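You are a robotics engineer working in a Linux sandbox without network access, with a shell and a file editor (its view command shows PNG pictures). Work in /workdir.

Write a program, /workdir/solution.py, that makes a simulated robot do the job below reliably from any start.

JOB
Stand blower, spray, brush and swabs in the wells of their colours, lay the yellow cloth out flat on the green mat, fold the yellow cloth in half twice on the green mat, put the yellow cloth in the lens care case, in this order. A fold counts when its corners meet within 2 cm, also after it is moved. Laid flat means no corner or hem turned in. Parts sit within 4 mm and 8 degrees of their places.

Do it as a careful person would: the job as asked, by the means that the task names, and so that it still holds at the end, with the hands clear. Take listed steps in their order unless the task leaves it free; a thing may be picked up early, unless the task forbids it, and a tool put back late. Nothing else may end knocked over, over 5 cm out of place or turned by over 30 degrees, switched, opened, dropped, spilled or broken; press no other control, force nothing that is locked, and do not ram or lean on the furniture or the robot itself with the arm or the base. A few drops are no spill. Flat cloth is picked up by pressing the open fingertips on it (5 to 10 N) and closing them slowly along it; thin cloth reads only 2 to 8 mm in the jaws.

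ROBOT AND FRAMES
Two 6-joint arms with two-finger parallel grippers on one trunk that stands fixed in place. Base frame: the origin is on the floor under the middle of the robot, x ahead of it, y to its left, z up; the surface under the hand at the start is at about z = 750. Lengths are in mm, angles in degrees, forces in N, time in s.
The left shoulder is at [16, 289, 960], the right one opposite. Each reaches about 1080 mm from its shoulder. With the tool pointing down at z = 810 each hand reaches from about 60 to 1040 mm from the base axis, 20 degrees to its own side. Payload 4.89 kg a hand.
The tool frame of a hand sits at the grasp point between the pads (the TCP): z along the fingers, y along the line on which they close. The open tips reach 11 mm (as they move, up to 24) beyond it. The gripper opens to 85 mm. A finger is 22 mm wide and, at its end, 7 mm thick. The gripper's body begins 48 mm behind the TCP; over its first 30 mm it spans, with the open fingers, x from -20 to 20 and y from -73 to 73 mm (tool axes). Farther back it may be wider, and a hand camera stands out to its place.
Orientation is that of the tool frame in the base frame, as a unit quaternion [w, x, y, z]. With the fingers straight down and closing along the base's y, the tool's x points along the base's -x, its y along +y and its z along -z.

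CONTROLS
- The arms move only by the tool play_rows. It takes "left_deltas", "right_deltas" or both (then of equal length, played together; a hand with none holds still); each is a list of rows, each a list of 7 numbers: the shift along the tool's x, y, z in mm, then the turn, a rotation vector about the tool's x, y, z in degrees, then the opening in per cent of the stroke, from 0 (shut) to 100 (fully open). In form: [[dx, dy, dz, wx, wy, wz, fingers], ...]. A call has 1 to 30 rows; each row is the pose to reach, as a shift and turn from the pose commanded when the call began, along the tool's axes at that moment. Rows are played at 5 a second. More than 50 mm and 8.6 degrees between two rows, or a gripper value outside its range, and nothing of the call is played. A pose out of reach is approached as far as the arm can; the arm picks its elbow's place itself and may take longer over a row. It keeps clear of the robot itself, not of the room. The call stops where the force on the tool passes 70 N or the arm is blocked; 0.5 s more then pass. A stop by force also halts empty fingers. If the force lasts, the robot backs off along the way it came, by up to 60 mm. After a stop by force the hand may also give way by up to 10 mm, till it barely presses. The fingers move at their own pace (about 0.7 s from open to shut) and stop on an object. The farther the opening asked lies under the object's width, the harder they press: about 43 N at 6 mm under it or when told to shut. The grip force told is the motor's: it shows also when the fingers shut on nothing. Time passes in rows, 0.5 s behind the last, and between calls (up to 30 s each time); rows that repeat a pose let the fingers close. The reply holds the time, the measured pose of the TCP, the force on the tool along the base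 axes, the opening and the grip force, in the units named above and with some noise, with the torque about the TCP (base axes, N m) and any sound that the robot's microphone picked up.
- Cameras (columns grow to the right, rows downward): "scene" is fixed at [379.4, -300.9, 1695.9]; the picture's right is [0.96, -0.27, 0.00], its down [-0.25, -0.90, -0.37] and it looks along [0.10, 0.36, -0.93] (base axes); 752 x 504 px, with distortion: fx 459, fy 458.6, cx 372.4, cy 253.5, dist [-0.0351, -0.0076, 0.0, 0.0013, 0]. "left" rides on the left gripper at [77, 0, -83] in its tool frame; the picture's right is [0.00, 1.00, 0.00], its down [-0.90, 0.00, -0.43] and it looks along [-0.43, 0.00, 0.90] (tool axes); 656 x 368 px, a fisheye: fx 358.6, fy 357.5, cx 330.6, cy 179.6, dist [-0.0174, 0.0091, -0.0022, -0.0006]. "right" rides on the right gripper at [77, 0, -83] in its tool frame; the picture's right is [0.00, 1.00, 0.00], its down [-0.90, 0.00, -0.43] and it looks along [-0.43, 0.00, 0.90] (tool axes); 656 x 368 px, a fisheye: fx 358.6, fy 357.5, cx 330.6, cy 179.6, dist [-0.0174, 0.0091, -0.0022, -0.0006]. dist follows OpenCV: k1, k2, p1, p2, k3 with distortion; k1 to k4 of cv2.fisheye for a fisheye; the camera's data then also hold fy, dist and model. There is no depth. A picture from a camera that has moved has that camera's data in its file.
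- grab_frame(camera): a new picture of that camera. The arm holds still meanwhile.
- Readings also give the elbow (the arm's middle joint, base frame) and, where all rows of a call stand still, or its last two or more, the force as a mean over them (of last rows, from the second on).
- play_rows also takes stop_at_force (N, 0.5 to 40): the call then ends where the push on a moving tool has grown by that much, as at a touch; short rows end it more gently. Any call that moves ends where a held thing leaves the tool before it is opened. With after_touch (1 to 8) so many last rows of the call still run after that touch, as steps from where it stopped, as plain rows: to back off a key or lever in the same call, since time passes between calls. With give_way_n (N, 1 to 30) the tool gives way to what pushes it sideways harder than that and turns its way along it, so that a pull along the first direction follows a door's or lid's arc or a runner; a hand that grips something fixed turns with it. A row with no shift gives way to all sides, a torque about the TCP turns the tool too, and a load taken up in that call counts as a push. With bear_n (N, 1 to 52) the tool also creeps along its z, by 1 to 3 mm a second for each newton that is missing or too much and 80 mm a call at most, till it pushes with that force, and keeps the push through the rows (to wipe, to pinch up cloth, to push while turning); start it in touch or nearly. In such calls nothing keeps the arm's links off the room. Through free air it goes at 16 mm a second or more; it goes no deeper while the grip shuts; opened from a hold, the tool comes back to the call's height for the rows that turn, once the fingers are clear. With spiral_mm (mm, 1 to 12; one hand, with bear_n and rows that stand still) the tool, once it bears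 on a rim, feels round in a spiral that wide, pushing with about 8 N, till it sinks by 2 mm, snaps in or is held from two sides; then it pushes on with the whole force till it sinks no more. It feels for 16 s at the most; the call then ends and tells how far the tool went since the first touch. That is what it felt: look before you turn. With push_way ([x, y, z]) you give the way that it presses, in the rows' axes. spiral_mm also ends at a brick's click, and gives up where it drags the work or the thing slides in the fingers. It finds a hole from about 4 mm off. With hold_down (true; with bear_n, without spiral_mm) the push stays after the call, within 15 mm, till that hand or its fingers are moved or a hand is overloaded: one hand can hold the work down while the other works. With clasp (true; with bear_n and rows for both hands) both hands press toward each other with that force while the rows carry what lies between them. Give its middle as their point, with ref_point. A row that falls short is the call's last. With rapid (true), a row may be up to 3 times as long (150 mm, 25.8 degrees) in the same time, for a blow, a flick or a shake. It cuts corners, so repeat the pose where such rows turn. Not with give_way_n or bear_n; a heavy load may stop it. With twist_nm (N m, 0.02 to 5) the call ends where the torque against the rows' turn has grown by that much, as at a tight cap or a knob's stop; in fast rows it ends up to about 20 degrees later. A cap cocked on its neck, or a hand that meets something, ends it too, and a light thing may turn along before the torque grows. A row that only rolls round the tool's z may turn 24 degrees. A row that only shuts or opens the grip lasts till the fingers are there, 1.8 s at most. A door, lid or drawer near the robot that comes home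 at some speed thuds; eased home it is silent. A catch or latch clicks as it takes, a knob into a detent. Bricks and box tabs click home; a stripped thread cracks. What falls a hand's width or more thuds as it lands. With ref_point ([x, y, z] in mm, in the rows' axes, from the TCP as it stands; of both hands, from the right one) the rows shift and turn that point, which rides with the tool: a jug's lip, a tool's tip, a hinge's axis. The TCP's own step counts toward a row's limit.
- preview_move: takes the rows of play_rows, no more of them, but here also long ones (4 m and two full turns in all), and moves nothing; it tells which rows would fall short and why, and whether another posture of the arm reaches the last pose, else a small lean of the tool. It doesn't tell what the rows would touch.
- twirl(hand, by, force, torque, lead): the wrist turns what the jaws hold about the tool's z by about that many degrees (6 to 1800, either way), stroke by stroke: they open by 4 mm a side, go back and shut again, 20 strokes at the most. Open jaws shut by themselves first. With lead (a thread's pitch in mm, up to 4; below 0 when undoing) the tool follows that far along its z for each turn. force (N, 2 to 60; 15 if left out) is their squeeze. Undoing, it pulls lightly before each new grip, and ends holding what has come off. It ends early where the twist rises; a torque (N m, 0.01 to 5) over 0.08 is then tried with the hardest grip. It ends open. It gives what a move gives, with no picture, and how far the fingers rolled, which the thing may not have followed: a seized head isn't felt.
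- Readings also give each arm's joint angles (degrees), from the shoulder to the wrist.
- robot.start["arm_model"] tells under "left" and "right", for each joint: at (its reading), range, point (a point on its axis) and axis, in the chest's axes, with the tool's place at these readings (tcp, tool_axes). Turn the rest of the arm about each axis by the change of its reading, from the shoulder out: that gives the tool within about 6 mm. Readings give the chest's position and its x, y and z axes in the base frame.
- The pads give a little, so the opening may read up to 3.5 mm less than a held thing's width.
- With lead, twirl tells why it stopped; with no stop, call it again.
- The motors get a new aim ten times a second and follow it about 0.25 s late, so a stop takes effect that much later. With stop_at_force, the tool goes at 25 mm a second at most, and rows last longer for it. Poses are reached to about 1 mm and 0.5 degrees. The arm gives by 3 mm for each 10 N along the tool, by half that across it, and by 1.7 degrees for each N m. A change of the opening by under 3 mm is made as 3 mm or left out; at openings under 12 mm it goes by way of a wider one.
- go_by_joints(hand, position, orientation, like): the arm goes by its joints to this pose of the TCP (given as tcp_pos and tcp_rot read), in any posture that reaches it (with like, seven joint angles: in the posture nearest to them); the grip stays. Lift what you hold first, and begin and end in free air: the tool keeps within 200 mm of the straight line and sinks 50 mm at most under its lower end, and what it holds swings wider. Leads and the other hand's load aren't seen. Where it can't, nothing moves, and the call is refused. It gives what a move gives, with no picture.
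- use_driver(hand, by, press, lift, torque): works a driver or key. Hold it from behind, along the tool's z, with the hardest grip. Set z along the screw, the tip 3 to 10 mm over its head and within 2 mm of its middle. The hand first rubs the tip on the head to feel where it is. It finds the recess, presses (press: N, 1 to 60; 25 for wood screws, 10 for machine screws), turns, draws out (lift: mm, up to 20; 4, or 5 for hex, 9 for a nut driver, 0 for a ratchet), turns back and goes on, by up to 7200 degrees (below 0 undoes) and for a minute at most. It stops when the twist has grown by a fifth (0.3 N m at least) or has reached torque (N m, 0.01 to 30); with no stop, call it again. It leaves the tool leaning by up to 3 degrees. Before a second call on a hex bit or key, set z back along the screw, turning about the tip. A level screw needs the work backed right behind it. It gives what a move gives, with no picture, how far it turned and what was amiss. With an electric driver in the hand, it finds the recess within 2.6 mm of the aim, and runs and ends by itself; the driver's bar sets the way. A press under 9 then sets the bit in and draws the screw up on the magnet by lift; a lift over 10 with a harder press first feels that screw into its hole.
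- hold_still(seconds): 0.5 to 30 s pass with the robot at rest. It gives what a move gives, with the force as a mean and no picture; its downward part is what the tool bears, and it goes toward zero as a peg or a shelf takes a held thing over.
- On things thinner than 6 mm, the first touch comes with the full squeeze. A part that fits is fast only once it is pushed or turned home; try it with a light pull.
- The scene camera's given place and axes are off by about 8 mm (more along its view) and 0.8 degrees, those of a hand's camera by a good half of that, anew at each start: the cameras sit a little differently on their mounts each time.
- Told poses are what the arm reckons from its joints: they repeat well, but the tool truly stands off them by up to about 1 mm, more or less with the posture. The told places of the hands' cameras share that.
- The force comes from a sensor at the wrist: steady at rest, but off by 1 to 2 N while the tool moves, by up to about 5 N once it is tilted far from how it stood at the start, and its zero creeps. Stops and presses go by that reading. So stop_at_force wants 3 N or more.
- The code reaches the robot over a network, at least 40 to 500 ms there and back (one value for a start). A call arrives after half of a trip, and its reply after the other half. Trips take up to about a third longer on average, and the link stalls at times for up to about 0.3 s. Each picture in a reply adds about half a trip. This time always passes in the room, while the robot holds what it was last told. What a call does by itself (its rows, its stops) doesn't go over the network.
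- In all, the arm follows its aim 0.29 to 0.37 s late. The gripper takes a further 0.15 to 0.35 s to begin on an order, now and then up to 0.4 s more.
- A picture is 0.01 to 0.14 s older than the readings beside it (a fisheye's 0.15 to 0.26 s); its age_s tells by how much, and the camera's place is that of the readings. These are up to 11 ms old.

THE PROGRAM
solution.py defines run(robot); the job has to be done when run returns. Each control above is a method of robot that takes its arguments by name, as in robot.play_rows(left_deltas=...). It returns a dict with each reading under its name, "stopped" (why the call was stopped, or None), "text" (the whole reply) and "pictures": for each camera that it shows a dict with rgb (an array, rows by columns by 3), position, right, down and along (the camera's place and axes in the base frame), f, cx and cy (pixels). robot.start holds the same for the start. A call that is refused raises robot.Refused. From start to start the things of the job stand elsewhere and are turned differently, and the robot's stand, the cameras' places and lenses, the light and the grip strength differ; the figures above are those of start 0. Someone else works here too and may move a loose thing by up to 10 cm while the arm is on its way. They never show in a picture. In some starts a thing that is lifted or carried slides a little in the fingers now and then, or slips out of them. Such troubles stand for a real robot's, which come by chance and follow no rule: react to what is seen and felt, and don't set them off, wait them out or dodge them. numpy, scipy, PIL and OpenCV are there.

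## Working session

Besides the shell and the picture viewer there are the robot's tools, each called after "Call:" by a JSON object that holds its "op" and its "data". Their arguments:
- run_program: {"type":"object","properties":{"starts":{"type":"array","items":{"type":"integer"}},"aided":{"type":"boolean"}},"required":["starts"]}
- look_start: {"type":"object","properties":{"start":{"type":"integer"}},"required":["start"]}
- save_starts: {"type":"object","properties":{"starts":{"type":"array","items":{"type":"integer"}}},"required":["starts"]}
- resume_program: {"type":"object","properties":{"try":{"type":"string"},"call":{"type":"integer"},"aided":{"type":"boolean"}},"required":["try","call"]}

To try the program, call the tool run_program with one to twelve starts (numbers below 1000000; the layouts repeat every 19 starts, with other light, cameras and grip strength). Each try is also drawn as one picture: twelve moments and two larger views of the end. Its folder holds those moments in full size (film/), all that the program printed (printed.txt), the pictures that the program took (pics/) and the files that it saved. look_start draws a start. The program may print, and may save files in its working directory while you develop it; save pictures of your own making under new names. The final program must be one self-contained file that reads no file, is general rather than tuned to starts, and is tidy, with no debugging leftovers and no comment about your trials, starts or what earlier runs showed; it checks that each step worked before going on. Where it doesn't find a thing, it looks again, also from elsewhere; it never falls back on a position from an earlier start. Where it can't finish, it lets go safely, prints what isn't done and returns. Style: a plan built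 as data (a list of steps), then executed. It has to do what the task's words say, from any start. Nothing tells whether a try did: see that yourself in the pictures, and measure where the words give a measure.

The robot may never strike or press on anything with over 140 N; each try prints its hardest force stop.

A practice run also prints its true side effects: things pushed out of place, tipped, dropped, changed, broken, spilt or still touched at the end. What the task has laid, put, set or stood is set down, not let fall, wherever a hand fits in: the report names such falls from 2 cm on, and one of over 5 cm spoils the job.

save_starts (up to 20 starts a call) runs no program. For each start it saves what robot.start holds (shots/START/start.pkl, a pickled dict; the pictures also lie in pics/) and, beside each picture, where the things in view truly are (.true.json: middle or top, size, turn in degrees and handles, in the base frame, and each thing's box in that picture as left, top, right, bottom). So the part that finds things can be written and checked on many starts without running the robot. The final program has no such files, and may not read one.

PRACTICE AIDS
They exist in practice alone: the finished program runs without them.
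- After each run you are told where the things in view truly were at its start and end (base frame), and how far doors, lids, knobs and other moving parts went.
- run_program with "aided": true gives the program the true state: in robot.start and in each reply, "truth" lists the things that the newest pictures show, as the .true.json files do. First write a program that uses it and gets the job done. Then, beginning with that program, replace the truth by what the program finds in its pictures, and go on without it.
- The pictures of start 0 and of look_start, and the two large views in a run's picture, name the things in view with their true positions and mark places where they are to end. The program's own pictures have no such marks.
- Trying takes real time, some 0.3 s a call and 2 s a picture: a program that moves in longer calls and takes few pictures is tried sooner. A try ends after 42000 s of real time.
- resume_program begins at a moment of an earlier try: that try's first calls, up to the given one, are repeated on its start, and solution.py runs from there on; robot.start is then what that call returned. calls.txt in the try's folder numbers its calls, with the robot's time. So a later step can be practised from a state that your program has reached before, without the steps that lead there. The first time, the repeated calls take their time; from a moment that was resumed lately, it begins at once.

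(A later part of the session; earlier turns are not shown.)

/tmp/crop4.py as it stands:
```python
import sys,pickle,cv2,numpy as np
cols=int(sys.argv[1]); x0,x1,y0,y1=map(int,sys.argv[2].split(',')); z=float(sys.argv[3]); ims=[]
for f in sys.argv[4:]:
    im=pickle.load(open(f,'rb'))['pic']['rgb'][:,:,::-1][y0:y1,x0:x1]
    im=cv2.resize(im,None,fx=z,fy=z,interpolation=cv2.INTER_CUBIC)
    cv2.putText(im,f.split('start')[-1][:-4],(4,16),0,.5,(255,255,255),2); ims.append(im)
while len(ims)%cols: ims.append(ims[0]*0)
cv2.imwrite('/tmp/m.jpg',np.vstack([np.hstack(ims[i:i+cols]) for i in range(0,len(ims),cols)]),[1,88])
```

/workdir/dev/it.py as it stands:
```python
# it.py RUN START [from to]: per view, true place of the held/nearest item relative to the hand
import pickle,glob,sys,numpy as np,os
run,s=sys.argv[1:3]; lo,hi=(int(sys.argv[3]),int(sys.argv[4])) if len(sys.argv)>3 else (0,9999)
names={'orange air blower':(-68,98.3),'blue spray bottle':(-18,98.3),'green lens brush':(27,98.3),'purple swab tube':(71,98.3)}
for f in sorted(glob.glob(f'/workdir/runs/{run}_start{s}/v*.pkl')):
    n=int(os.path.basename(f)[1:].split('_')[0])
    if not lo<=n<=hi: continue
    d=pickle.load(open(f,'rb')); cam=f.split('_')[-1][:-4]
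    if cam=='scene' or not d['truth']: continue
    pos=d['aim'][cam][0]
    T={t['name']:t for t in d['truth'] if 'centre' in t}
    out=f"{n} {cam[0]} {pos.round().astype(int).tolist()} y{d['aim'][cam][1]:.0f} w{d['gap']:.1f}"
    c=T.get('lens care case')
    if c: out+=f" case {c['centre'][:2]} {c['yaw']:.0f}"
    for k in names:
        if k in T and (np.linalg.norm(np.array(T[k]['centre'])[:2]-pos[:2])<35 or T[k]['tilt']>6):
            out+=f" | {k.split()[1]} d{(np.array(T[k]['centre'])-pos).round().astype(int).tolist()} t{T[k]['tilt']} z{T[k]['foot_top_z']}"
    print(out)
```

View /tmp/m.jpg

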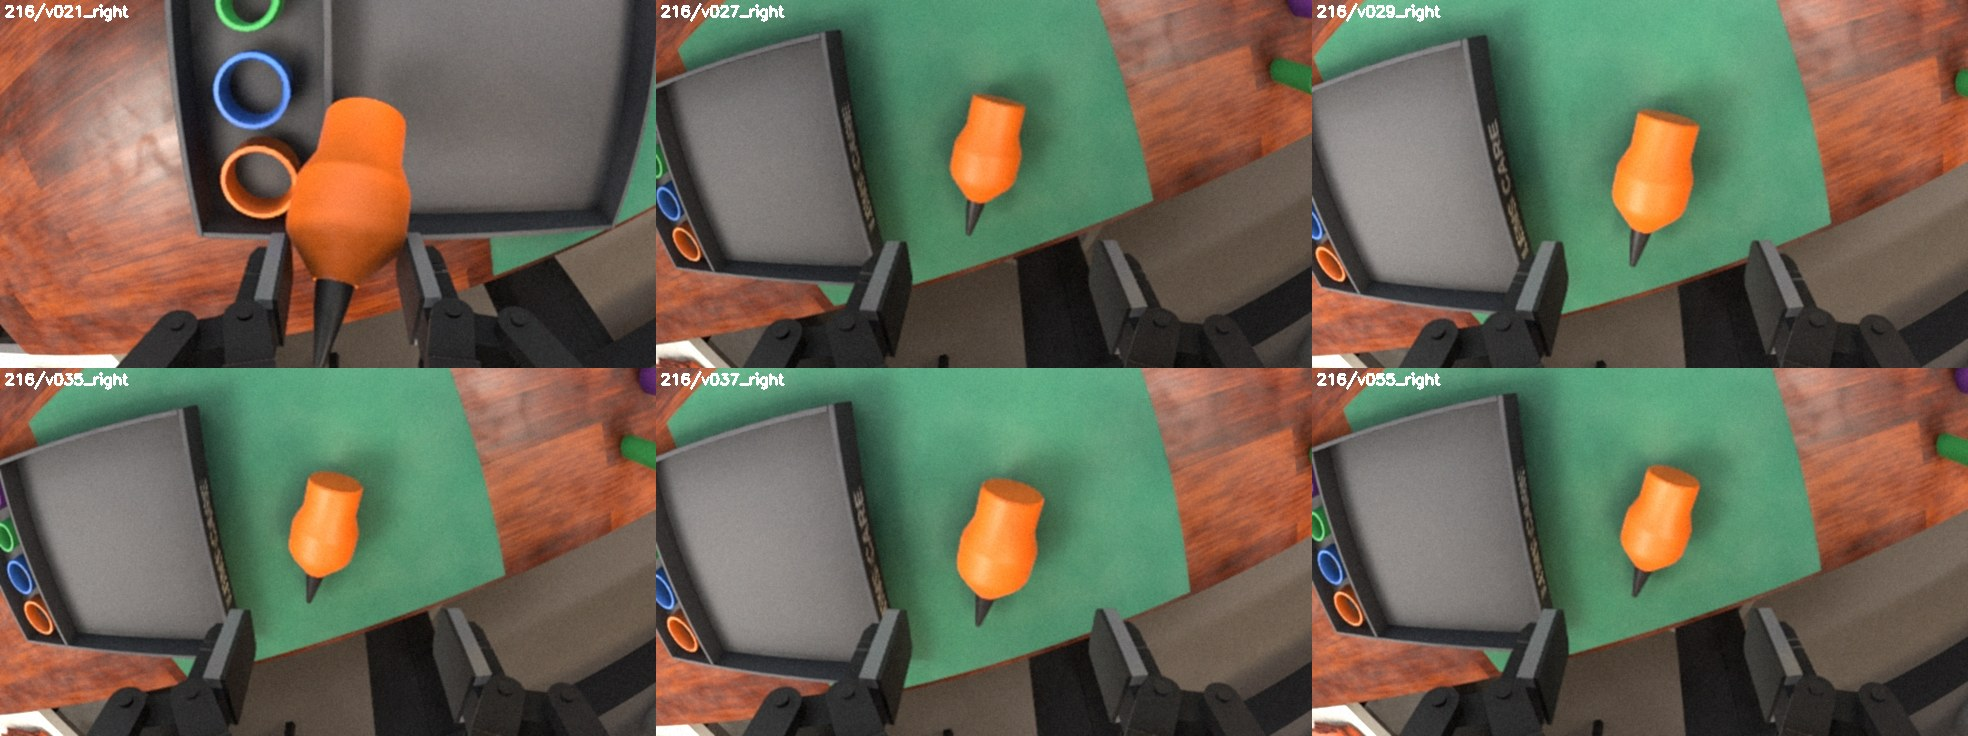

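```bash
cd /workdir; grep -vE "view |case \[" runs/042_start216/log.txt | cut -c1-250 | sed -n 120,260p | grep -v "move None {} " | head -70
```

```text
[117 237.7|1034] TROUBLE the brush does not stand in its well Traceback (most recent call last):
  File "solution.py", line 2378, in g
    try: f(b)
         ~^^^
  File "solution.py", line 1320, in stand_item
    raise Trouble(f'the {item.name} does not stand in its well')
<run_path>.Trouble: the brush does not stand in its well

[123 248.6|1076] DONE stand the brush in its well
[123 248.6|1076] STATE 3
[126 254.2|1101] item swabs [ 518.64 -340.25] 0.91
[126 254.2|1101] stands swabs 0.78 [0.37 0.11] 0.97
[128 256.5|1112] item swabs [ 516.79 -340.88] 0.92
[128 256.5|1112] stands swabs 0.45 [0.57 0.04] 0.97
[130 261.0|1127] move None {'stop_at_force': 5} ('right', array([ 518.5, -339.7,  808.2]), array([-0.8,  0.2,  0.7]), 52.5)
[133 269.9|1176] move stopped in row 12 (right hand): the force on the tool changed by as much as was asked; the commanded pose now lies on the row's line, as far along as the tool got {'stop_at_force': 4} ('right', array([495.1, -48.9, 810.3]), arra
[138 281.9|1229] item swabs [496.37 -48.13] 0.82
[138 281.9|1229] stands swabs 1.86 [ 1.38 -0.2 ] 0.93
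[140 284.3|1238] item swabs [496.43 -48.43] 0.9
[140 284.3|1238] stands swabs 1.34 [ 1.05 -0.06] 0.95
[142 288.8|1254] move None {'stop_at_force': 5} ('left', array([496.8, -48.9, 807.6]), array([-0.1, -0.9,  0.1]), 51.2)
[145 294.8|1293] slid swabs 0 0.94
[145 294.8|1293] well [563.5  178.08 -19.32   0.68] [0.07 0.03] 0.86
[147 299.5|1321] move stopped in row 7 (left hand): the force on the tool changed by as much as was asked; the commanded pose now lies on the row's line, as far along as the tool got {'stop_at_force': 5} ('left', array([663. , 247. , 826.3]), array([
[147 299.5|1321] depth 3.7
[148 318.2|1445] move None {'bear_n': 9, 'spiral_mm': 5} ('left', array([661.1, 246.5, 810.2]), array([-2.1, -3.9,  9. ]), 27.2)
[148 318.2|1445] spiral 19.8 [ -2.    -0.88 -28.8 ]
[152 325.2|1484] stands swabs 1.06 [ 0.33 -0.04] 0.94
[152 325.2|1484] DONE stand the swabs in its well
[152 325.2|1484] STATE 4
[157 332.9|1527] shift [  0. 150.] 150.0
[161 342.1|1574] move stopped in row 3 (left hand): the force on the tool changed by as much as was asked; the commanded pose now lies on the row's line, as far along as the tool got {'stop_at_force': 6} ('left', array([520.8,  49.5, 807.8]), array([
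[167 352.4|1626] move None {'stop_at_force': 6} ('left', array([520. ,  47.3, 785.7]), array([-0.1, -0.2,  1. ]), 24.3)
[175 366.8|1712] DONE make room on the mat
[175 366.8|1712] STATE 5
[177 369.9|1724] stands spray 1.08 [ 0.38 -0.19] 0.93
[177 369.9|1724] stands swabs 1.15 [0.29 0.3 ] 0.91
[177 369.9|1724] DONE check the items before the cloth
[177 369.9|1724] STATE 6
[180 376.8|1743] TRUE seen [[630, -200, 751], [580, -280, 751], [547, -412, 751], [713, -288, 755]] open 0.35 top 810.0 sides [94.0, 136.0, 207.0, 121.0]
[180 376.8|1743] outline area 0.34 [ 636.5  -309.17] [140.6  233.55] -10.22 [([546, -411], 82, -0.0, 0), ([634, -418], 108, -0.0, 88), ([713, -288], 97, -0.1, 0), ([625, -184], 75, -0.1, 16), ([580, -223], 147, -0.1, 54)]
[182 382.7|1785] move None {'bear_n': 7} ('right', array([ 608.7, -225.7,  776.6]), array([-1.9, -0.3,  7.2]), 44.8)
[183 386.0|1846] move None {'bear_n': 7} ('right', array([ 609.8, -225.1,  780.7]), array([0.4, 1. , 7.9]), 6.7)
[184 387.5|1883] PINCH [6.7] [3.2]
[191 402.0|2108] TRUE seen [[543, 69, 766], [534, -49, 755], [481, -119, 753], [646, 8, 755]] open 0.36 top 804.0 sides [119.0, 88.0, 208.0, 120.0]
[191 402.0|2108] outline area 0.35 [567.34 -16.3 ] [150.15 223.31] -6.07 [([481, -119], 86, 1.0, 0), ([566, -107], 117, 3.0, 66), ([647, 8], 97, 0.3, 1), ([574, 89], 109, 3.1, 37), ([520, 97], 106, 5.2, 36), ([489, -54], 146, 0.3, 44)]
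[191 402.0|2108] hems [(1.18, 52, 0, [[481, -119], [647, 8]]), (0.85, 35, 0, [[566, -107], [647, 8]]), (0.48, 10, 180, [[520, 97], [481, -119]]), (0.45, -54, 0, [[647, 8], [520, 97]])]
[193 410.6|2170] move None {'bear_n': 7} ('left', array([627.5,   7.7, 776.6]), array([-2. , -0.2,  7.4]), 33.9) ('right', array([ 497.4, -105.1,  776.5]), array([-2.8, -1.5,  8.3]), 33.9)
[194 418.5|2328] move None {'bear_n': 7} ('left', array([627.4,   8.9, 777.4]), array([-1. ,  2.6,  6.2]), 2.4) ('right', array([ 497.6, -105.1,  777.4]), array([-0.2, -1.3,  4.4]), 2.4)
[195 420.0|2360] PINCH [2.4, 2.4] [2.4, 2.4]
[197 426.1|2484] move stopped in row 7 (right hand): the force on the tool changed by as much as was asked; the commanded pose now lies on the row's line, as far along as the tool got {'stop_at_force': 3} ('left', array([ 483.7,  100.6, 1068.6]), arr
[197 426.1|2484] TAUT 202.52 2.4 2.4 lay 0.0
[198 431.6|2574] move stopped in row 24 (left hand): the force on the tool passed its limit at 108 N (the readings are from after the stop); the commanded pose is now the measured one {} ('left', array([507.8,  99.9, 800.9]), array([-0.4, -1.7, -0.3]
[198 431.6|2574] MISHAP stopped in row 24 (left hand): the force on the tool passed its limit at 108 N (the readings are from after the stop); the commanded pose is now the measured one
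[208 454.0|2817] TRUE seen [[540, 11, 758], [404, 23, 753], [551, -21, 754], [621, 15, 774]] open 0.33 top 821.0 sides [137.0, 153.0, 81.0, 83.0]
[208 454.0|2817] outline area 0.32 [512.12 -16.1 ] [225.46 127.03] -10.41 [([450, -70], 114, 10.5, 104), ([541, -80], 99, 3.3, 60), ([623, -24], 109, 7.5, 39), ([624, 19], 91, 2.2, 5), ([429, 54], 118, 1.0, 40), ([402, 18], 103, 1.0, 4)]
[208 454.0|2817] hems [(0.38, -80, 0, [[624, 19], [429, 54]]), (0.27, 99, 180, [[624, 19], [429, 54]]), (0.21, -90, 0, [[624, 19], [402, 18]]), (0.16, -54, 180, [[402, 18], [541, -80]])]
[210 463.8|2870] move None {'bear_n': 7} ('left', array([441.3,  38.1, 778.5]), array([-0.4,  0. ,  5.8]), 33.9) ('right', array([610.2,   3.8, 777.3]), array([ 1.2, -0.7,  6. ]), 34.4)
[211 466.7|2916] move None {'bear_n': 7} ('left', array([441.1,  37.3, 778.6]), array([ 0. , -2. ,  5.8]), 7.2) ('right', array([611.1,   2. , 779.3]), array([ 0.2, -4.1,  6.7]), 7.7)
[212 468.1|2940] PINCH [7.2, 7.7] [6.7, 7.2]
```

```bash
cd /workdir; awk -F'[][ ]' '$2>=87 && $2<=117' runs/042_start216/log.txt | grep -vE "view " | cut -c1-200 | head -50; python dev/it.py 042 216 80 120 | cut -c1-200; ls runs/042_start216/v{09,10,11}*
```

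```text
[87 182.8|803] move stopped in row 5 (right hand): the held thing left the tool; the commanded pose is now the measured one {} ('right', array([ 495.3, -191.7,  813.5]), array([-0.1, -0.9,  0.3]), 14.
[87 182.8|803] MISHAP stopped in row 5 (right hand): the held thing left the tool; the commanded pose is now the measured one
[88 184.1|808] move None {} ('left', array([ 340. ,  520.2, 1030. ]), array([-0.1, -0.2, -0.8]), 85.1)
[89 185.8|814] move None {} ('left', array([ 339.8,  520. , 1070. ]), array([-0.3, -0.4,  0.1]), 85.1)
[90 187.7|820] move None {} ('left', array([ 339.7,  545.2, 1130.2]), array([-0.7, -0.8, -0.3]), 85.1)
[91 189.4|826] move None {} ('right', array([ 495.3, -191.7,  813.5]), array([ 0. , -0.3,  0.1]), 44.8)
[92 190.9|831] move None {} ('right', array([ 495. , -191.6,  853.2]), array([-0.7, -0.2, -0.2]), 44.8)
[93 192.8|837] move None {} ('right', array([ 495.2, -216.8,  913.8]), array([0.1, 0.4, 0.3]), 44.8)
[94 197.1|851] move None {} ('left', array([ 339.7,  519.3, 1029.7]), array([ 0.4, -0.5,  0.1]), 85.1) ('right', array([ 339.6, -518.7, 1031.5]), array([-0.6, -0.4,  0.2]), 85.1)
[96 200.6|866] move None {} ('left', array([ 501.5,  290.2, 1067. ]), array([-0.2, -0.9,  0. ]), 85.1)
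[98 204.1|882] move None {} ('right', array([ 501.4, -267.8, 1066.7]), array([-0.6, -0.4,  0. ]), 85.1)
[99 204.1|887] case [563.67 177.96 340.77] 2.79 0.59
[100 208.3|902] move None {} ('left', array([ 338.9,  519.7, 1030. ]), array([-0.3, -0.1, -0.6]), 85.1) ('right', array([ 339.9, -520. , 1030.2]), array([-0.3,  0. , -0.3]), 85.1)
[102 211.8|918] move None {} ('left', array([ 501.4,  291. , 1067. ]), array([ 0.4, -0.4,  0.5]), 85.1)
[104 215.3|933] move None {} ('right', array([ 501.6, -269.2, 1067.6]), array([-0.2, -0.3, -0.1]), 85.1)
[105 215.3|937] case [563.73 177.95 340.79] 2.79 0.59
[106 219.5|953] move None {} ('left', array([ 340. ,  520.1, 1030.3]), array([ 0.2, -0.9, -0.2]), 85.1) ('right', array([ 339.3, -519.9, 1029.2]), array([-0.2,  1.1,  0.3]), 85.1)
[108 223.0|967] move None {} ('left', array([ 501.1,  290.7, 1066.5]), array([ 0. , -0.4, -0.4]), 85.1)
[110 226.6|982] move None {} ('right', array([ 501.2, -269.6, 1067. ]), array([-0.5, -1.2,  0.6]), 85.1)
[111 226.6|986] case [563.86 177.87 340.81] 2.79 0.6
[112 230.7|1001] move None {} ('left', array([ 340. ,  520.1, 1030.3]), array([-0.7, -0.9,  0.3]), 85.1) ('right', array([ 339.4, -518.9, 1028.2]), array([ 0.1, -0.1,  0.4]), 85.1)
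[114 234.2|1015] move None {} ('left', array([ 502. ,  291.1, 1067.8]), array([ 0.1, -0.8, -0.1]), 85.1)
[116 237.7|1031] move None {} ('right', array([ 501.5, -268.4, 1067. ]), array([-0.8, -0.3,  0. ]), 85.1)
[117 237.7|1034] case [563.91 178.08 340.79] 2.78 0.59
[117 237.7|1034] TROUBLE the brush does not stand in its well Traceback (most recent call last):
81 r [465, -299, 906] y108 w46.4 case [563.0, 177.0] -19 | air d[21, 324, -130] t81 z[739.0, 814.0] | lens d[1, -1, -112] t0 z[750.0, 838.0]
83 r [464, -299, 868] y108 w46.4 case [563.0, 177.0] -19 | air d[22, 324, -92] t81 z[739.0, 814.0] | lens d[2, -1, -74] t0 z[750.0, 838.0]
97 l [502, 290, 1067] y-0 w85.1 case [563.0, 177.0] -19 | air d[-16, -265, -291] t81 z[739.0, 814.0]
99 r [501, -268, 1067] y0 w85.1 case [563.0, 177.0] -19 | air d[-15, 293, -291] t81 z[739.0, 814.0]
103 l [501, 291, 1067] y0 w85.1 case [563.0, 177.0] -19 | air d[-15, -266, -291] t81 z[739.0, 814.0]
105 r [502, -269, 1068] y0 w85.1 case [563.0, 177.0] -19 | air d[-16, 294, -292] t81 z[739.0, 814.0]
109 l [501, 291, 1066] y-0 w85.1 case [563.0, 177.0] -19 | air d[-15, -266, -290] t81 z[739.0, 814.0]
111 r [501, -270, 1067] y0 w85.1 case [563.0, 177.0] -19 | air d[-15, 295, -291] t81 z[739.0, 814.0]
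115 l [502, 291, 1068] y-0 w85.1 case [563.0, 177.0] -19 | air d[-16, -266, -292] t81 z[739.0, 814.0]
117 r [502, -268, 1067] y0 w85.1 case [563.0, 177.0] -19 | air d[-16, 293, -291] t81 z[739.0, 814.0]
runs/042_start216/v095_scene.pkl
runs/042_start216/v097_left.pkl
runs/042_start216/v099_right.pkl
runs/042_start216/v101_scene.pkl
runs/042_start216/v103_left.pkl
runs/042_start216/v105_right.pkl
runs/042_start216/v107_scene.pkl
runs/042_start216/v109_left.pkl
runs/042_start216/v111_right.pkl
runs/042_start216/v113_scene.pkl
runs/042_start216/v115_left.pkl
runs/042_start216/v117_right.pkl
```

```bash
cd /workdir; grep -vE "view |case \[|move None \{\} " runs/042_start227/log.txt | cut -c1-260 | head -110
```

```text
[0 0.0|0] V {'tol2': 35, 'flip': 3, 'peer': False, 'fold2': ((15, 7), (15, 4.5), (17, 5), (14, 1)), 'regrip': (22, 26.0)}
[11 17.0|104] mounts {'left': array([ 2.56,  0.74,  0.33, -0.49,  0.72,  0.16]), 'right': array([ 2.12,  3.7 ,  5.64, -0.24, -0.38, -0.19]), 'scene': array([-1.19,  4.24,  4.97,  0.14, -0.09, -0.63])} 1778 0.53
[11 17.0|121] item blower [ 489. -274.] 0.48
[11 17.0|129] item spray [ 231. -418.] 0.44
[11 17.0|132] item brush [493. -43.] 0.82
[11 17.0|135] item swabs [ 403. -246.] 0.93
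[11 17.0|135] DONE look over the table
[11 17.0|135] STATE 0
[14 47.2|220] item blower [ 490.91 -271.91] 0.84
[14 47.2|220] stands blower 0.89 [0.47 0.52] 0.91
[16 49.8|231] item blower [ 489.58 -272.79] 0.83
[16 49.8|231] stands blower 0.74 [0.51 0.21] 0.92
[18 56.0|246] move None {'stop_at_force': 5} ('left', array([ 489.6, -273.3,  807. ]), array([-0.2, -0.7,  0.3]), 67.3)
[21 67.3|306] move stopped in row 15 (left hand): the held thing left the tool; the commanded pose is now the measured one {} ('left', array([565.6, 482.7, 848.7]), array([ 0.1, -0.6,  0.6]), 37.2)
[21 67.3|306] MISHAP stopped in row 15 (left hand): the held thing left the tool; the commanded pose is now the measured one
[38 100.1|429] fits [(0.76, 0.67, array([556., 422., 753.]), array([ 0.04, -0.07,  1.  ])), (1.02, 0.95, array([549., 400., 797.]), array([ 0.12,  0.98, -0.13])), (0.83, 0.8, array([563., 460., 788.]), array([-0.23, -0.97, -0.02]))]
[38 100.1|429] SIGHT Sight(foot=array([548.65, 400.15, 796.6 ]), axis=array([ 0.12,  0.98, -0.13])) 97.58
[39 105.7|447] rooms -6.34 -9.77
[41 111.9|470] move stopped in row 7 (left hand): the force on the tool changed by as much as was asked; the commanded pose now lies on the row's line, as far along as the tool got {'stop_at_force': 3} ('left', array([551.4, 435.3, 836.6]), array([-0.3, -0.4, 
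[42 114.2|483] move None {'bear_n': 3} ('left', array([532.8, 437.5, 836.7]), array([0.2, 1.7, 3.4]), 14.1)
[45 119.7|505] move stopped in row 7 (left hand): the force on the tool changed by as much as was asked; the commanded pose now lies on the row's line, as far along as the tool got {'stop_at_force': 3} ('left', array([551.7, 435. , 837.3]), array([-0.6,  0.3, 
[46 122.8|520] move None {'bear_n': 3} ('left', array([517.5, 439.2, 837.4]), array([0.4, 0.8, 3.7]), 14.4)
[51 129.9|554] fits [(0.76, 0.67, array([536., 422., 758.]), array([-0.07,  0.07,  1.  ])), (1.03, 0.95, array([531., 402., 792.]), array([0.08, 1.  , 0.01])), (0.86, 0.82, array([527., 461., 805.]), array([ 0.1 , -0.95, -0.29]))]
[51 129.9|554] SIGHT Sight(foot=array([530.55, 401.95, 792.48]), axis=array([0.08, 1.  , 0.01])) 89.52
[52 135.4|574] rooms -4.08 -10.88
[54 141.6|603] move stopped in row 7 (left hand): the force on the tool changed by as much as was asked; the commanded pose now lies on the row's line, as far along as the tool got {'stop_at_force': 3} ('left', array([532.6, 436. , 837.8]), array([ 0. , -0.7, 
[55 143.8|615] move None {'bear_n': 3} ('left', array([514.3, 437.4, 837.8]), array([0.1, 0.8, 2.9]), 14.8)
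[58 149.3|638] move stopped in row 7 (left hand): the force on the tool changed by as much as was asked; the commanded pose now lies on the row's line, as far along as the tool got {'stop_at_force': 3} ('left', array([531.5, 437.1, 838. ]), array([ 0.2, -0.4, 
[59 152.4|654] move None {'bear_n': 3} ('left', array([497. , 440.1, 837.7]), array([ 0.5, -0.3,  3.2]), 14.4)
[64 159.5|686] fits [(0.89, 0.85, array([499., 465., 810.]), array([ 0.24, -0.93, -0.29])), (0.89, 0.85, array([504., 468., 795.]), array([ 0.15, -0.99, -0.06])), (1.05, 0.96, array([509., 407., 798.]), array([-0.01,  0.99, -0.14]))]
[64 159.5|686] SIGHT Sight(foot=array([509.39, 406.65, 798.09]), axis=array([-0.01,  0.99, -0.14])) 98.05
[65 165.7|704] rooms -8.17 -5.09
[67 171.9|726] move stopped in row 7 (left hand): the force on the tool changed by as much as was asked; the commanded pose now lies on the row's line, as far along as the tool got {'stop_at_force': 3} ('left', array([507.8, 441. , 837.7]), array([ 0. , -0.4, 
[68 174.2|738] move None {'bear_n': 3} ('left', array([488.5, 440.5, 837.3]), array([0.2, 0.8, 3.8]), 14.4)
[71 179.8|764] move stopped in row 7 (left hand): the force on the tool changed by as much as was asked; the commanded pose now lies on the row's line, as far along as the tool got {'stop_at_force': 3} ('left', array([507.9, 441.8, 836.8]), array([ 0.1, -0.4, 
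[72 182.8|778] move None {'bear_n': 3} ('left', array([473.3, 441.3, 832.8]), array([-0.1, -1.3,  1.1]), 14.1)
[77 189.9|807] fits [(0.89, 0.85, array([510., 469., 783.]), array([ 0.17, -0.95,  0.27])), (0.89, 0.85, array([502., 468., 798.]), array([ 0.34, -0.94, -0.06])), (1.04, 0.96, array([516., 408., 800.]), array([-0.08,  0.98, -0.18]))]
[77 189.9|807] SIGHT Sight(foot=array([516.23, 407.79, 799.9 ]), axis=array([-0.08,  0.98, -0.18])) 100.17
[78 195.3|827] rooms -10.23 -6.21
[80 201.6|855] move stopped in row 7 (left hand): the force on the tool changed by as much as was asked; the commanded pose now lies on the row's line, as far along as the tool got {'stop_at_force': 3} ('left', array([512.3, 442.1, 836.7]), array([-0.7, -0.5, 
[81 203.9|870] move None {'bear_n': 3} ('left', array([493.9, 441.1, 837.3]), array([-0.2,  0.4,  2.2]), 14.1)
[84 209.6|899] move stopped in row 7 (left hand): the force on the tool changed by as much as was asked; the commanded pose now lies on the row's line, as far along as the tool got {'stop_at_force': 3} ('left', array([512.1, 442. , 836.6]), array([-0.1, -0.6, 
[85 212.6|915] move None {'bear_n': 3} ('left', array([478. , 439.1, 836.1]), array([ 0. , -0.3,  0.8]), 14.1)
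[97 235.7|1016] fits [(0.87, 0.83, array([516., 468., 804.]), array([ 0.3 , -0.94, -0.18])), (0.87, 0.83, array([516., 468., 803.]), array([ 0.32, -0.93, -0.15])), (1.02, 0.95, array([534., 409., 794.]), array([-0.16,  0.99, -0.03]))]
[97 235.7|1016] SIGHT Sight(foot=array([533.6 , 408.66, 794.26]), axis=array([-0.16,  0.99, -0.03])) 91.55
[98 241.1|1037] rooms -10.95 -6.2
[100 247.3|1064] move stopped in row 7 (left hand): the force on the tool changed by as much as was asked; the commanded pose now lies on the row's line, as far along as the tool got {'stop_at_force': 3} ('left', array([526.2, 442.2, 837.2]), array([ 0.1, -0.3
[101 249.6|1079] move None {'bear_n': 3} ('left', array([508.1, 439.9, 836.7]), array([-0.4, -0.4,  2.7]), 14.1)
[104 255.2|1105] move stopped in row 7 (left hand): the force on the tool changed by as much as was asked; the commanded pose now lies on the row's line, as far along as the tool got {'stop_at_force': 3} ('left', array([526.7, 442.8, 836.5]), array([-0.3, -0.7
[105 258.3|1118] move None {'bear_n': 3} ('left', array([493.1, 437.7, 839. ]), array([0.3, 1.2, 3.9]), 14.1)
[110 265.3|1147] fits [(0.89, 0.84, array([516., 477., 779.]), array([ 0.17, -0.84,  0.52])), (0.9, 0.84, array([505., 476., 801.]), array([ 0.53, -0.84, -0.1 ])), (1.07, 0.94, array([532., 421., 799.]), array([-0.29,  0.94, -0.2 ]))]
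[110 265.3|1147] SIGHT Sight(foot=array([531.59, 420.53, 799.01]), axis=array([-0.29,  0.94, -0.2 ])) 101.35
[111 271.4|1176] rooms -10.54 -10.67
[113 277.6|1207] move stopped in row 7 (left hand): the force on the tool changed by as much as was asked; the commanded pose now lies on the row's line, as far along as the tool got {'stop_at_force': 3} ('left', array([524.8, 454. , 836.5]), array([-0.4, -1. 
[114 279.9|1220] move None {'bear_n': 3} ('left', array([541.6, 458.9, 837.3]), array([ 0.2, -1.8,  2.8]), 14.4)
[117 285.3|1244] move stopped in row 7 (left hand): the force on the tool changed by as much as was asked; the commanded pose now lies on the row's line, as far along as the tool got {'stop_at_force': 3} ('left', array([523.7, 454.7, 836.7]), array([-0.1, -0.9
[118 288.4|1261] move None {'bear_n': 3} ('left', array([555.8, 464.6, 836.7]), array([-1. , -0.3,  2.6]), 14.4)
[123 295.6|1292] fits [(0.61, 0.53, array([545., 457., 777.]), array([0.09, 0.08, 0.99])), (0.85, 0.73, array([542., 480., 814.]), array([ 0.32, -0.82, -0.48])), (1.03, 0.9, array([566., 427., 786.]), array([-0.35,  0.92,  0.17]))]
[123 295.6|1292] SIGHT Sight(foot=array([565.87, 426.85, 785.74]), axis=array([-0.35,  0.92,  0.17])) 79.93
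[124 300.5|1307] rooms -10.71 -10.82
[126 306.7|1330] move stopped in row 7 (left hand): the force on the tool changed by as much as was asked; the commanded pose now lies on the row's line, as far along as the tool got {'stop_at_force': 3} ('left', array([555.9, 459.6, 837. ]), array([ 0. , -0.8
[127 308.9|1345] move None {'bear_n': 3} ('left', array([572.7, 466.4, 836.8]), array([-1. , -1.1,  3.2]), 14.4)
[130 314.4|1371] move stopped in row 7 (left hand): the force on the tool changed by as much as was asked; the commanded pose now lies on the row's line, as far along as the tool got {'stop_at_force': 3} ('left', array([554.9, 460. , 836.9]), array([ 0.2, -0.3
[131 317.5|1392] move None {'bear_n': 3} ('left', array([586.4, 471.3, 837.7]), array([-0.4, -2.1,  3.5]), 14.4)
[136 324.7|1431] fits [(0.66, 0.59, array([548., 455., 777.]), array([0.22, 0.1 , 0.97])), (1.08, 0.94, array([566., 423., 787.]), array([-0.18,  0.98,  0.11])), (0.93, 0.76, array([554., 479., 814.]), array([ 0.17, -0.84, -0.52]))]
[136 324.7|1431] SIGHT Sight(foot=array([566.39, 422.78, 786.56]), axis=array([-0.18,  0.98,  0.11])) 83.54
[137 330.6|1456] rooms -10.87 -10.83
[139 336.8|1487] move stopped in row 7 (left hand): the force on the tool changed by as much as was asked; the commanded pose now lies on the row's line, as far along as the tool got {'stop_at_force': 3} ('left', array([558.6, 456.4, 835.9]), array([ 0. , -0.5
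[140 339.0|1503] move None {'bear_n': 3} ('left', array([540.7, 453.4, 836.3]), array([ 0. , -0.9,  3.4]), 14.1)
[143 344.5|1533] move stopped in row 7 (left hand): the force on the tool changed by as much as was asked; the commanded pose now lies on the row's line, as far along as the tool got {'stop_at_force': 3} ('left', array([557.9, 456.2, 836. ]), array([0.2, 0.1, 
[144 347.6|1553] move None {'bear_n': 3} ('left', array([524.7, 450.7, 834.8]), array([-0.4, -0.9,  0.9]), 14.1)
[161 381.5|1686] fits [(0.7, 0.64, array([551., 455., 776.]), array([0.24, 0.14, 0.96])), (1.08, 0.95, array([570., 423., 787.]), array([-0.16,  0.98,  0.11])), (0.83, 0.8, array([559., 479., 814.]), array([ 0.15, -0.84, -0.52]))]
[161 381.5|1686] SIGHT Sight(foot=array([570.2 , 423.17, 786.67]), axis=array([-0.16,  0.98,  0.11])) 83.52
[162 387.6|1700] rooms -10.83 -10.77
[164 393.8|1716] move stopped in row 7 (left hand): the force on the tool changed by as much as was asked; the commanded pose now lies on the row's line, as far along as the tool got {'stop_at_force': 3} ('left', array([563.5, 457.5, 836.1]), array([-0.7, -1.1
[165 396.1|1728] move None {'bear_n': 3} ('left', array([545.7, 453.7, 835.6]), array([-0.3, -0.1,  2.4]), 14.4)
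[168 401.6|1755] move stopped in row 7 (left hand): the force on the tool changed by as much as was asked; the commanded pose now lies on the row's line, as far along as the tool got {'stop_at_force': 3} ('left', array([562.4, 457.5, 835.8]), array([-0.5, -0.6
[169 404.7|1778] move None {'bear_n': 3} ('left', array([528.9, 451.9, 836.7]), array([0.1, 1.2, 3.2]), 14.4)
[174 411.7|1816] fits [(0.64, 0.57, array([546., 457., 778.]), array([0.09, 0.03, 1.  ])), (0.78, 0.74, array([539., 464., 826.]), array([ 0.42, -0.52, -0.75])), (1.05, 0.92, array([566., 423., 786.]), array([-0.28,  0.95,  0.13]))]
[174 411.7|1816] SIGHT Sight(foot=array([565.68, 423.33, 786.43]), axis=array([-0.28,  0.95,  0.13])) 82.44
[175 417.4|1835] rooms -10.22 -10.71
[177 423.6|1868] move stopped in row 7 (left hand): the force on the tool changed by as much as was asked; the commanded pose now lies on the row's line, as far along as the tool got {'stop_at_force': 3} ('left', array([558.7, 457. , 836. ]), array([-0.8, -0.7
[178 425.9|1882] move None {'bear_n': 3} ('left', array([575.6, 461.9, 836.5]), array([-0.8, -0.8,  3.7]), 13.7)
[181 431.3|1909] move stopped in row 7 (left hand): the force on the tool changed by as much as was asked; the commanded pose now lies on the row's line, as far along as the tool got {'stop_at_force': 3} ('left', array([558. , 457.7, 835.9]), array([ 0.4, -0.4
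[182 434.4|1920] move None {'bear_n': 3} ('left', array([590.1, 467. , 834.1]), array([-0.9, -1.4,  0.6]), 13.7)
[187 441.6|1950] fits [(0.62, 0.53, array([547., 457., 779.]), array([0.2 , 0.05, 0.98])), (0.76, 0.73, array([544., 460., 831.]), array([ 0.27, -0.45, -0.85])), (1.03, 0.9, array([564., 422., 786.]), array([-0.22,  0.97,  0.13]))]
[187 441.6|1950] SIGHT Sight(foot=array([563.74, 422.41, 786.19]), axis=array([-0.22,  0.97,  0.13])) 82.58
[188 447.5|1966] rooms -10.02 -10.05
[190 453.7|1984] move stopped in row 7 (left hand): the force on the tool changed by as much as was asked; the commanded pose now lies on the row's line, as far along as the tool got {'stop_at_force': 3} ('left', array([558.6, 456.6, 836.2]), array([-0.6, -1. 
[191 456.0|1997] move None {'bear_n': 3} ('left', array([575.9, 460.6, 836.4]), array([-1. , -0.8,  3.9]), 14.1)
[194 461.4|2022] move stopped in row 7 (left hand): the force on the tool changed by as much as was asked; the commanded pose now lies on the row's line, as far along as the tool got {'stop_at_force': 3} ('left', array([557.8, 457.1, 836.3]), array([-0.1, -1. 
[195 464.5|2040] move None {'bear_n': 3} ('left', array([590.6, 465.4, 838.7]), array([-2.3,  0. ,  5.2]), 14.4)
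[200 471.5|2080] fits [(0.69, 0.61, array([550., 451., 774.]), array([0.21, 0.08, 0.97])), (0.92, 0.86, array([553., 425., 812.]), array([ 0.21,  0.85, -0.48])), (0.79, 0.75, array([568., 482., 787.]), array([-0.21, -0.97,  0.13]))]
[200 471.5|2080] SIGHT Sight(foot=array([552.65, 425.16, 811.71]), axis=array([ 0.21,  0.85, -0.48])) 118.71
[201 476.5|2098] rooms -10.94 -10.75
[203 483.0|2127] move stopped in row 7 (left hand): the force on the tool changed by as much as was asked; the commanded pose now lies on the row's line, as far along as the tool got {'stop_at_force': 3} ('left', array([562.6, 454.2, 836.1]), array([-0.4, -0.6
[204 485.3|2143] move None {'bear_n': 3} ('left', array([579. , 450.8, 836.4]), array([-1.9,  1. ,  4.6]), 14.4)
[207 491.0|2177] move stopped in row 7 (left hand): the force on the tool changed by as much as was asked; the commanded pose now lies on the row's line, as far along as the tool got {'stop_at_force': 3} ('left', array([563. , 454. , 835.5]), array([-0.2, -1.3
[208 494.1|2195] move None {'bear_n': 3} ('left', array([596. , 445.8, 833.9]), array([-0.8, -0.5,  0.2]), 14.4)
[220 517.5|2305] fits [(0.67, 0.6, array([549., 447., 776.]), array([0.21, 0.02, 0.98])), (1.07, 0.94, array([559., 418., 787.]), array([0.05, 0.99, 0.11])), (0.77, 0.74, array([568., 474., 784.]), array([-0.34, -0.67,  0.66]))]
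[220 517.5|2305] SIGHT Sight(foot=array([559.49, 418.14, 786.62]), axis=array([0.05, 0.99, 0.11])) 83.69
[221 522.8|2326] rooms -10.63 -10.95
[223 528.9|2354] move stopped in row 7 (left hand): the force on the tool changed by as much as was asked; the commanded pose now lies on the row's line, as far along as the tool got {'stop_at_force': 3} ('left', array([558.8, 453.8, 835.4]), array([-1.2, -0.5
[224 531.2|2367] move None {'bear_n': 3} ('left', array([541.4, 454.5, 835.6]), array([0.9, 0.5, 2.7]), 14.1)
[227 536.6|2394] move stopped in row 7 (left hand): the force on the tool changed by as much as was asked; the commanded pose now lies on the row's line, as far along as the tool got {'stop_at_force': 3} ('left', array([559.3, 452.6, 835.6]), array([ 0.5, -1. 
[228 539.7|2413] move None {'bear_n': 3} ('left', array([524.8, 454.2, 832.5]), array([-0.1, -0.4,  0.5]), 13.7)
[233 546.7|2450] fits [(0.75, 0.61, array([545., 443., 779.]), array([0.05, 0.22, 0.97])), (0.88, 0.86, array([539., 439., 824.]), array([ 0.37,  0.54, -0.75])), (0.86, 0.74, array([561., 477., 782.]), array([-0.37, -0.67,  0.64]))]
[233 546.7|2450] SIGHT Sight(foot=array([539.42, 439.29, 823.88]), axis=array([ 0.37,  0.54, -0.75])) 138.95
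[234 551.6|2469] rooms -9.86 -10.85
[236 557.9|2493] move None {'stop_at_force': 3} ('left', array([551.5, 459.3, 836.5]), array([-0.6, -0.8,  0.4]), 14.4)
```

```bash
cd /workdir; ls runs/042_start227/v0[3-7]* runs/042_start227/v13*; python /tmp/crop4.py 3 0,656,0,368 1 runs/042_start216/v099_right.pkl runs/042_start216/v095_scene.pkl runs/042_start216/v097_left.pkl runs/042_start227/v0{36,38,64}_left.pkl runs/042_start227/v13{4,6}_left.pkl runs/042_start227/v200_left.pkl
```

```text
runs/042_start227/v031_left.pkl
runs/042_start227/v033_right.pkl
runs/042_start227/v036_left.pkl
runs/042_start227/v038_left.pkl
runs/042_start227/v049_left.pkl
runs/042_start227/v051_left.pkl
runs/042_start227/v062_left.pkl
runs/042_start227/v064_left.pkl
runs/042_start227/v075_left.pkl
runs/042_start227/v077_left.pkl
runs/042_start227/v134_left.pkl
runs/042_start227/v136_left.pkl
```

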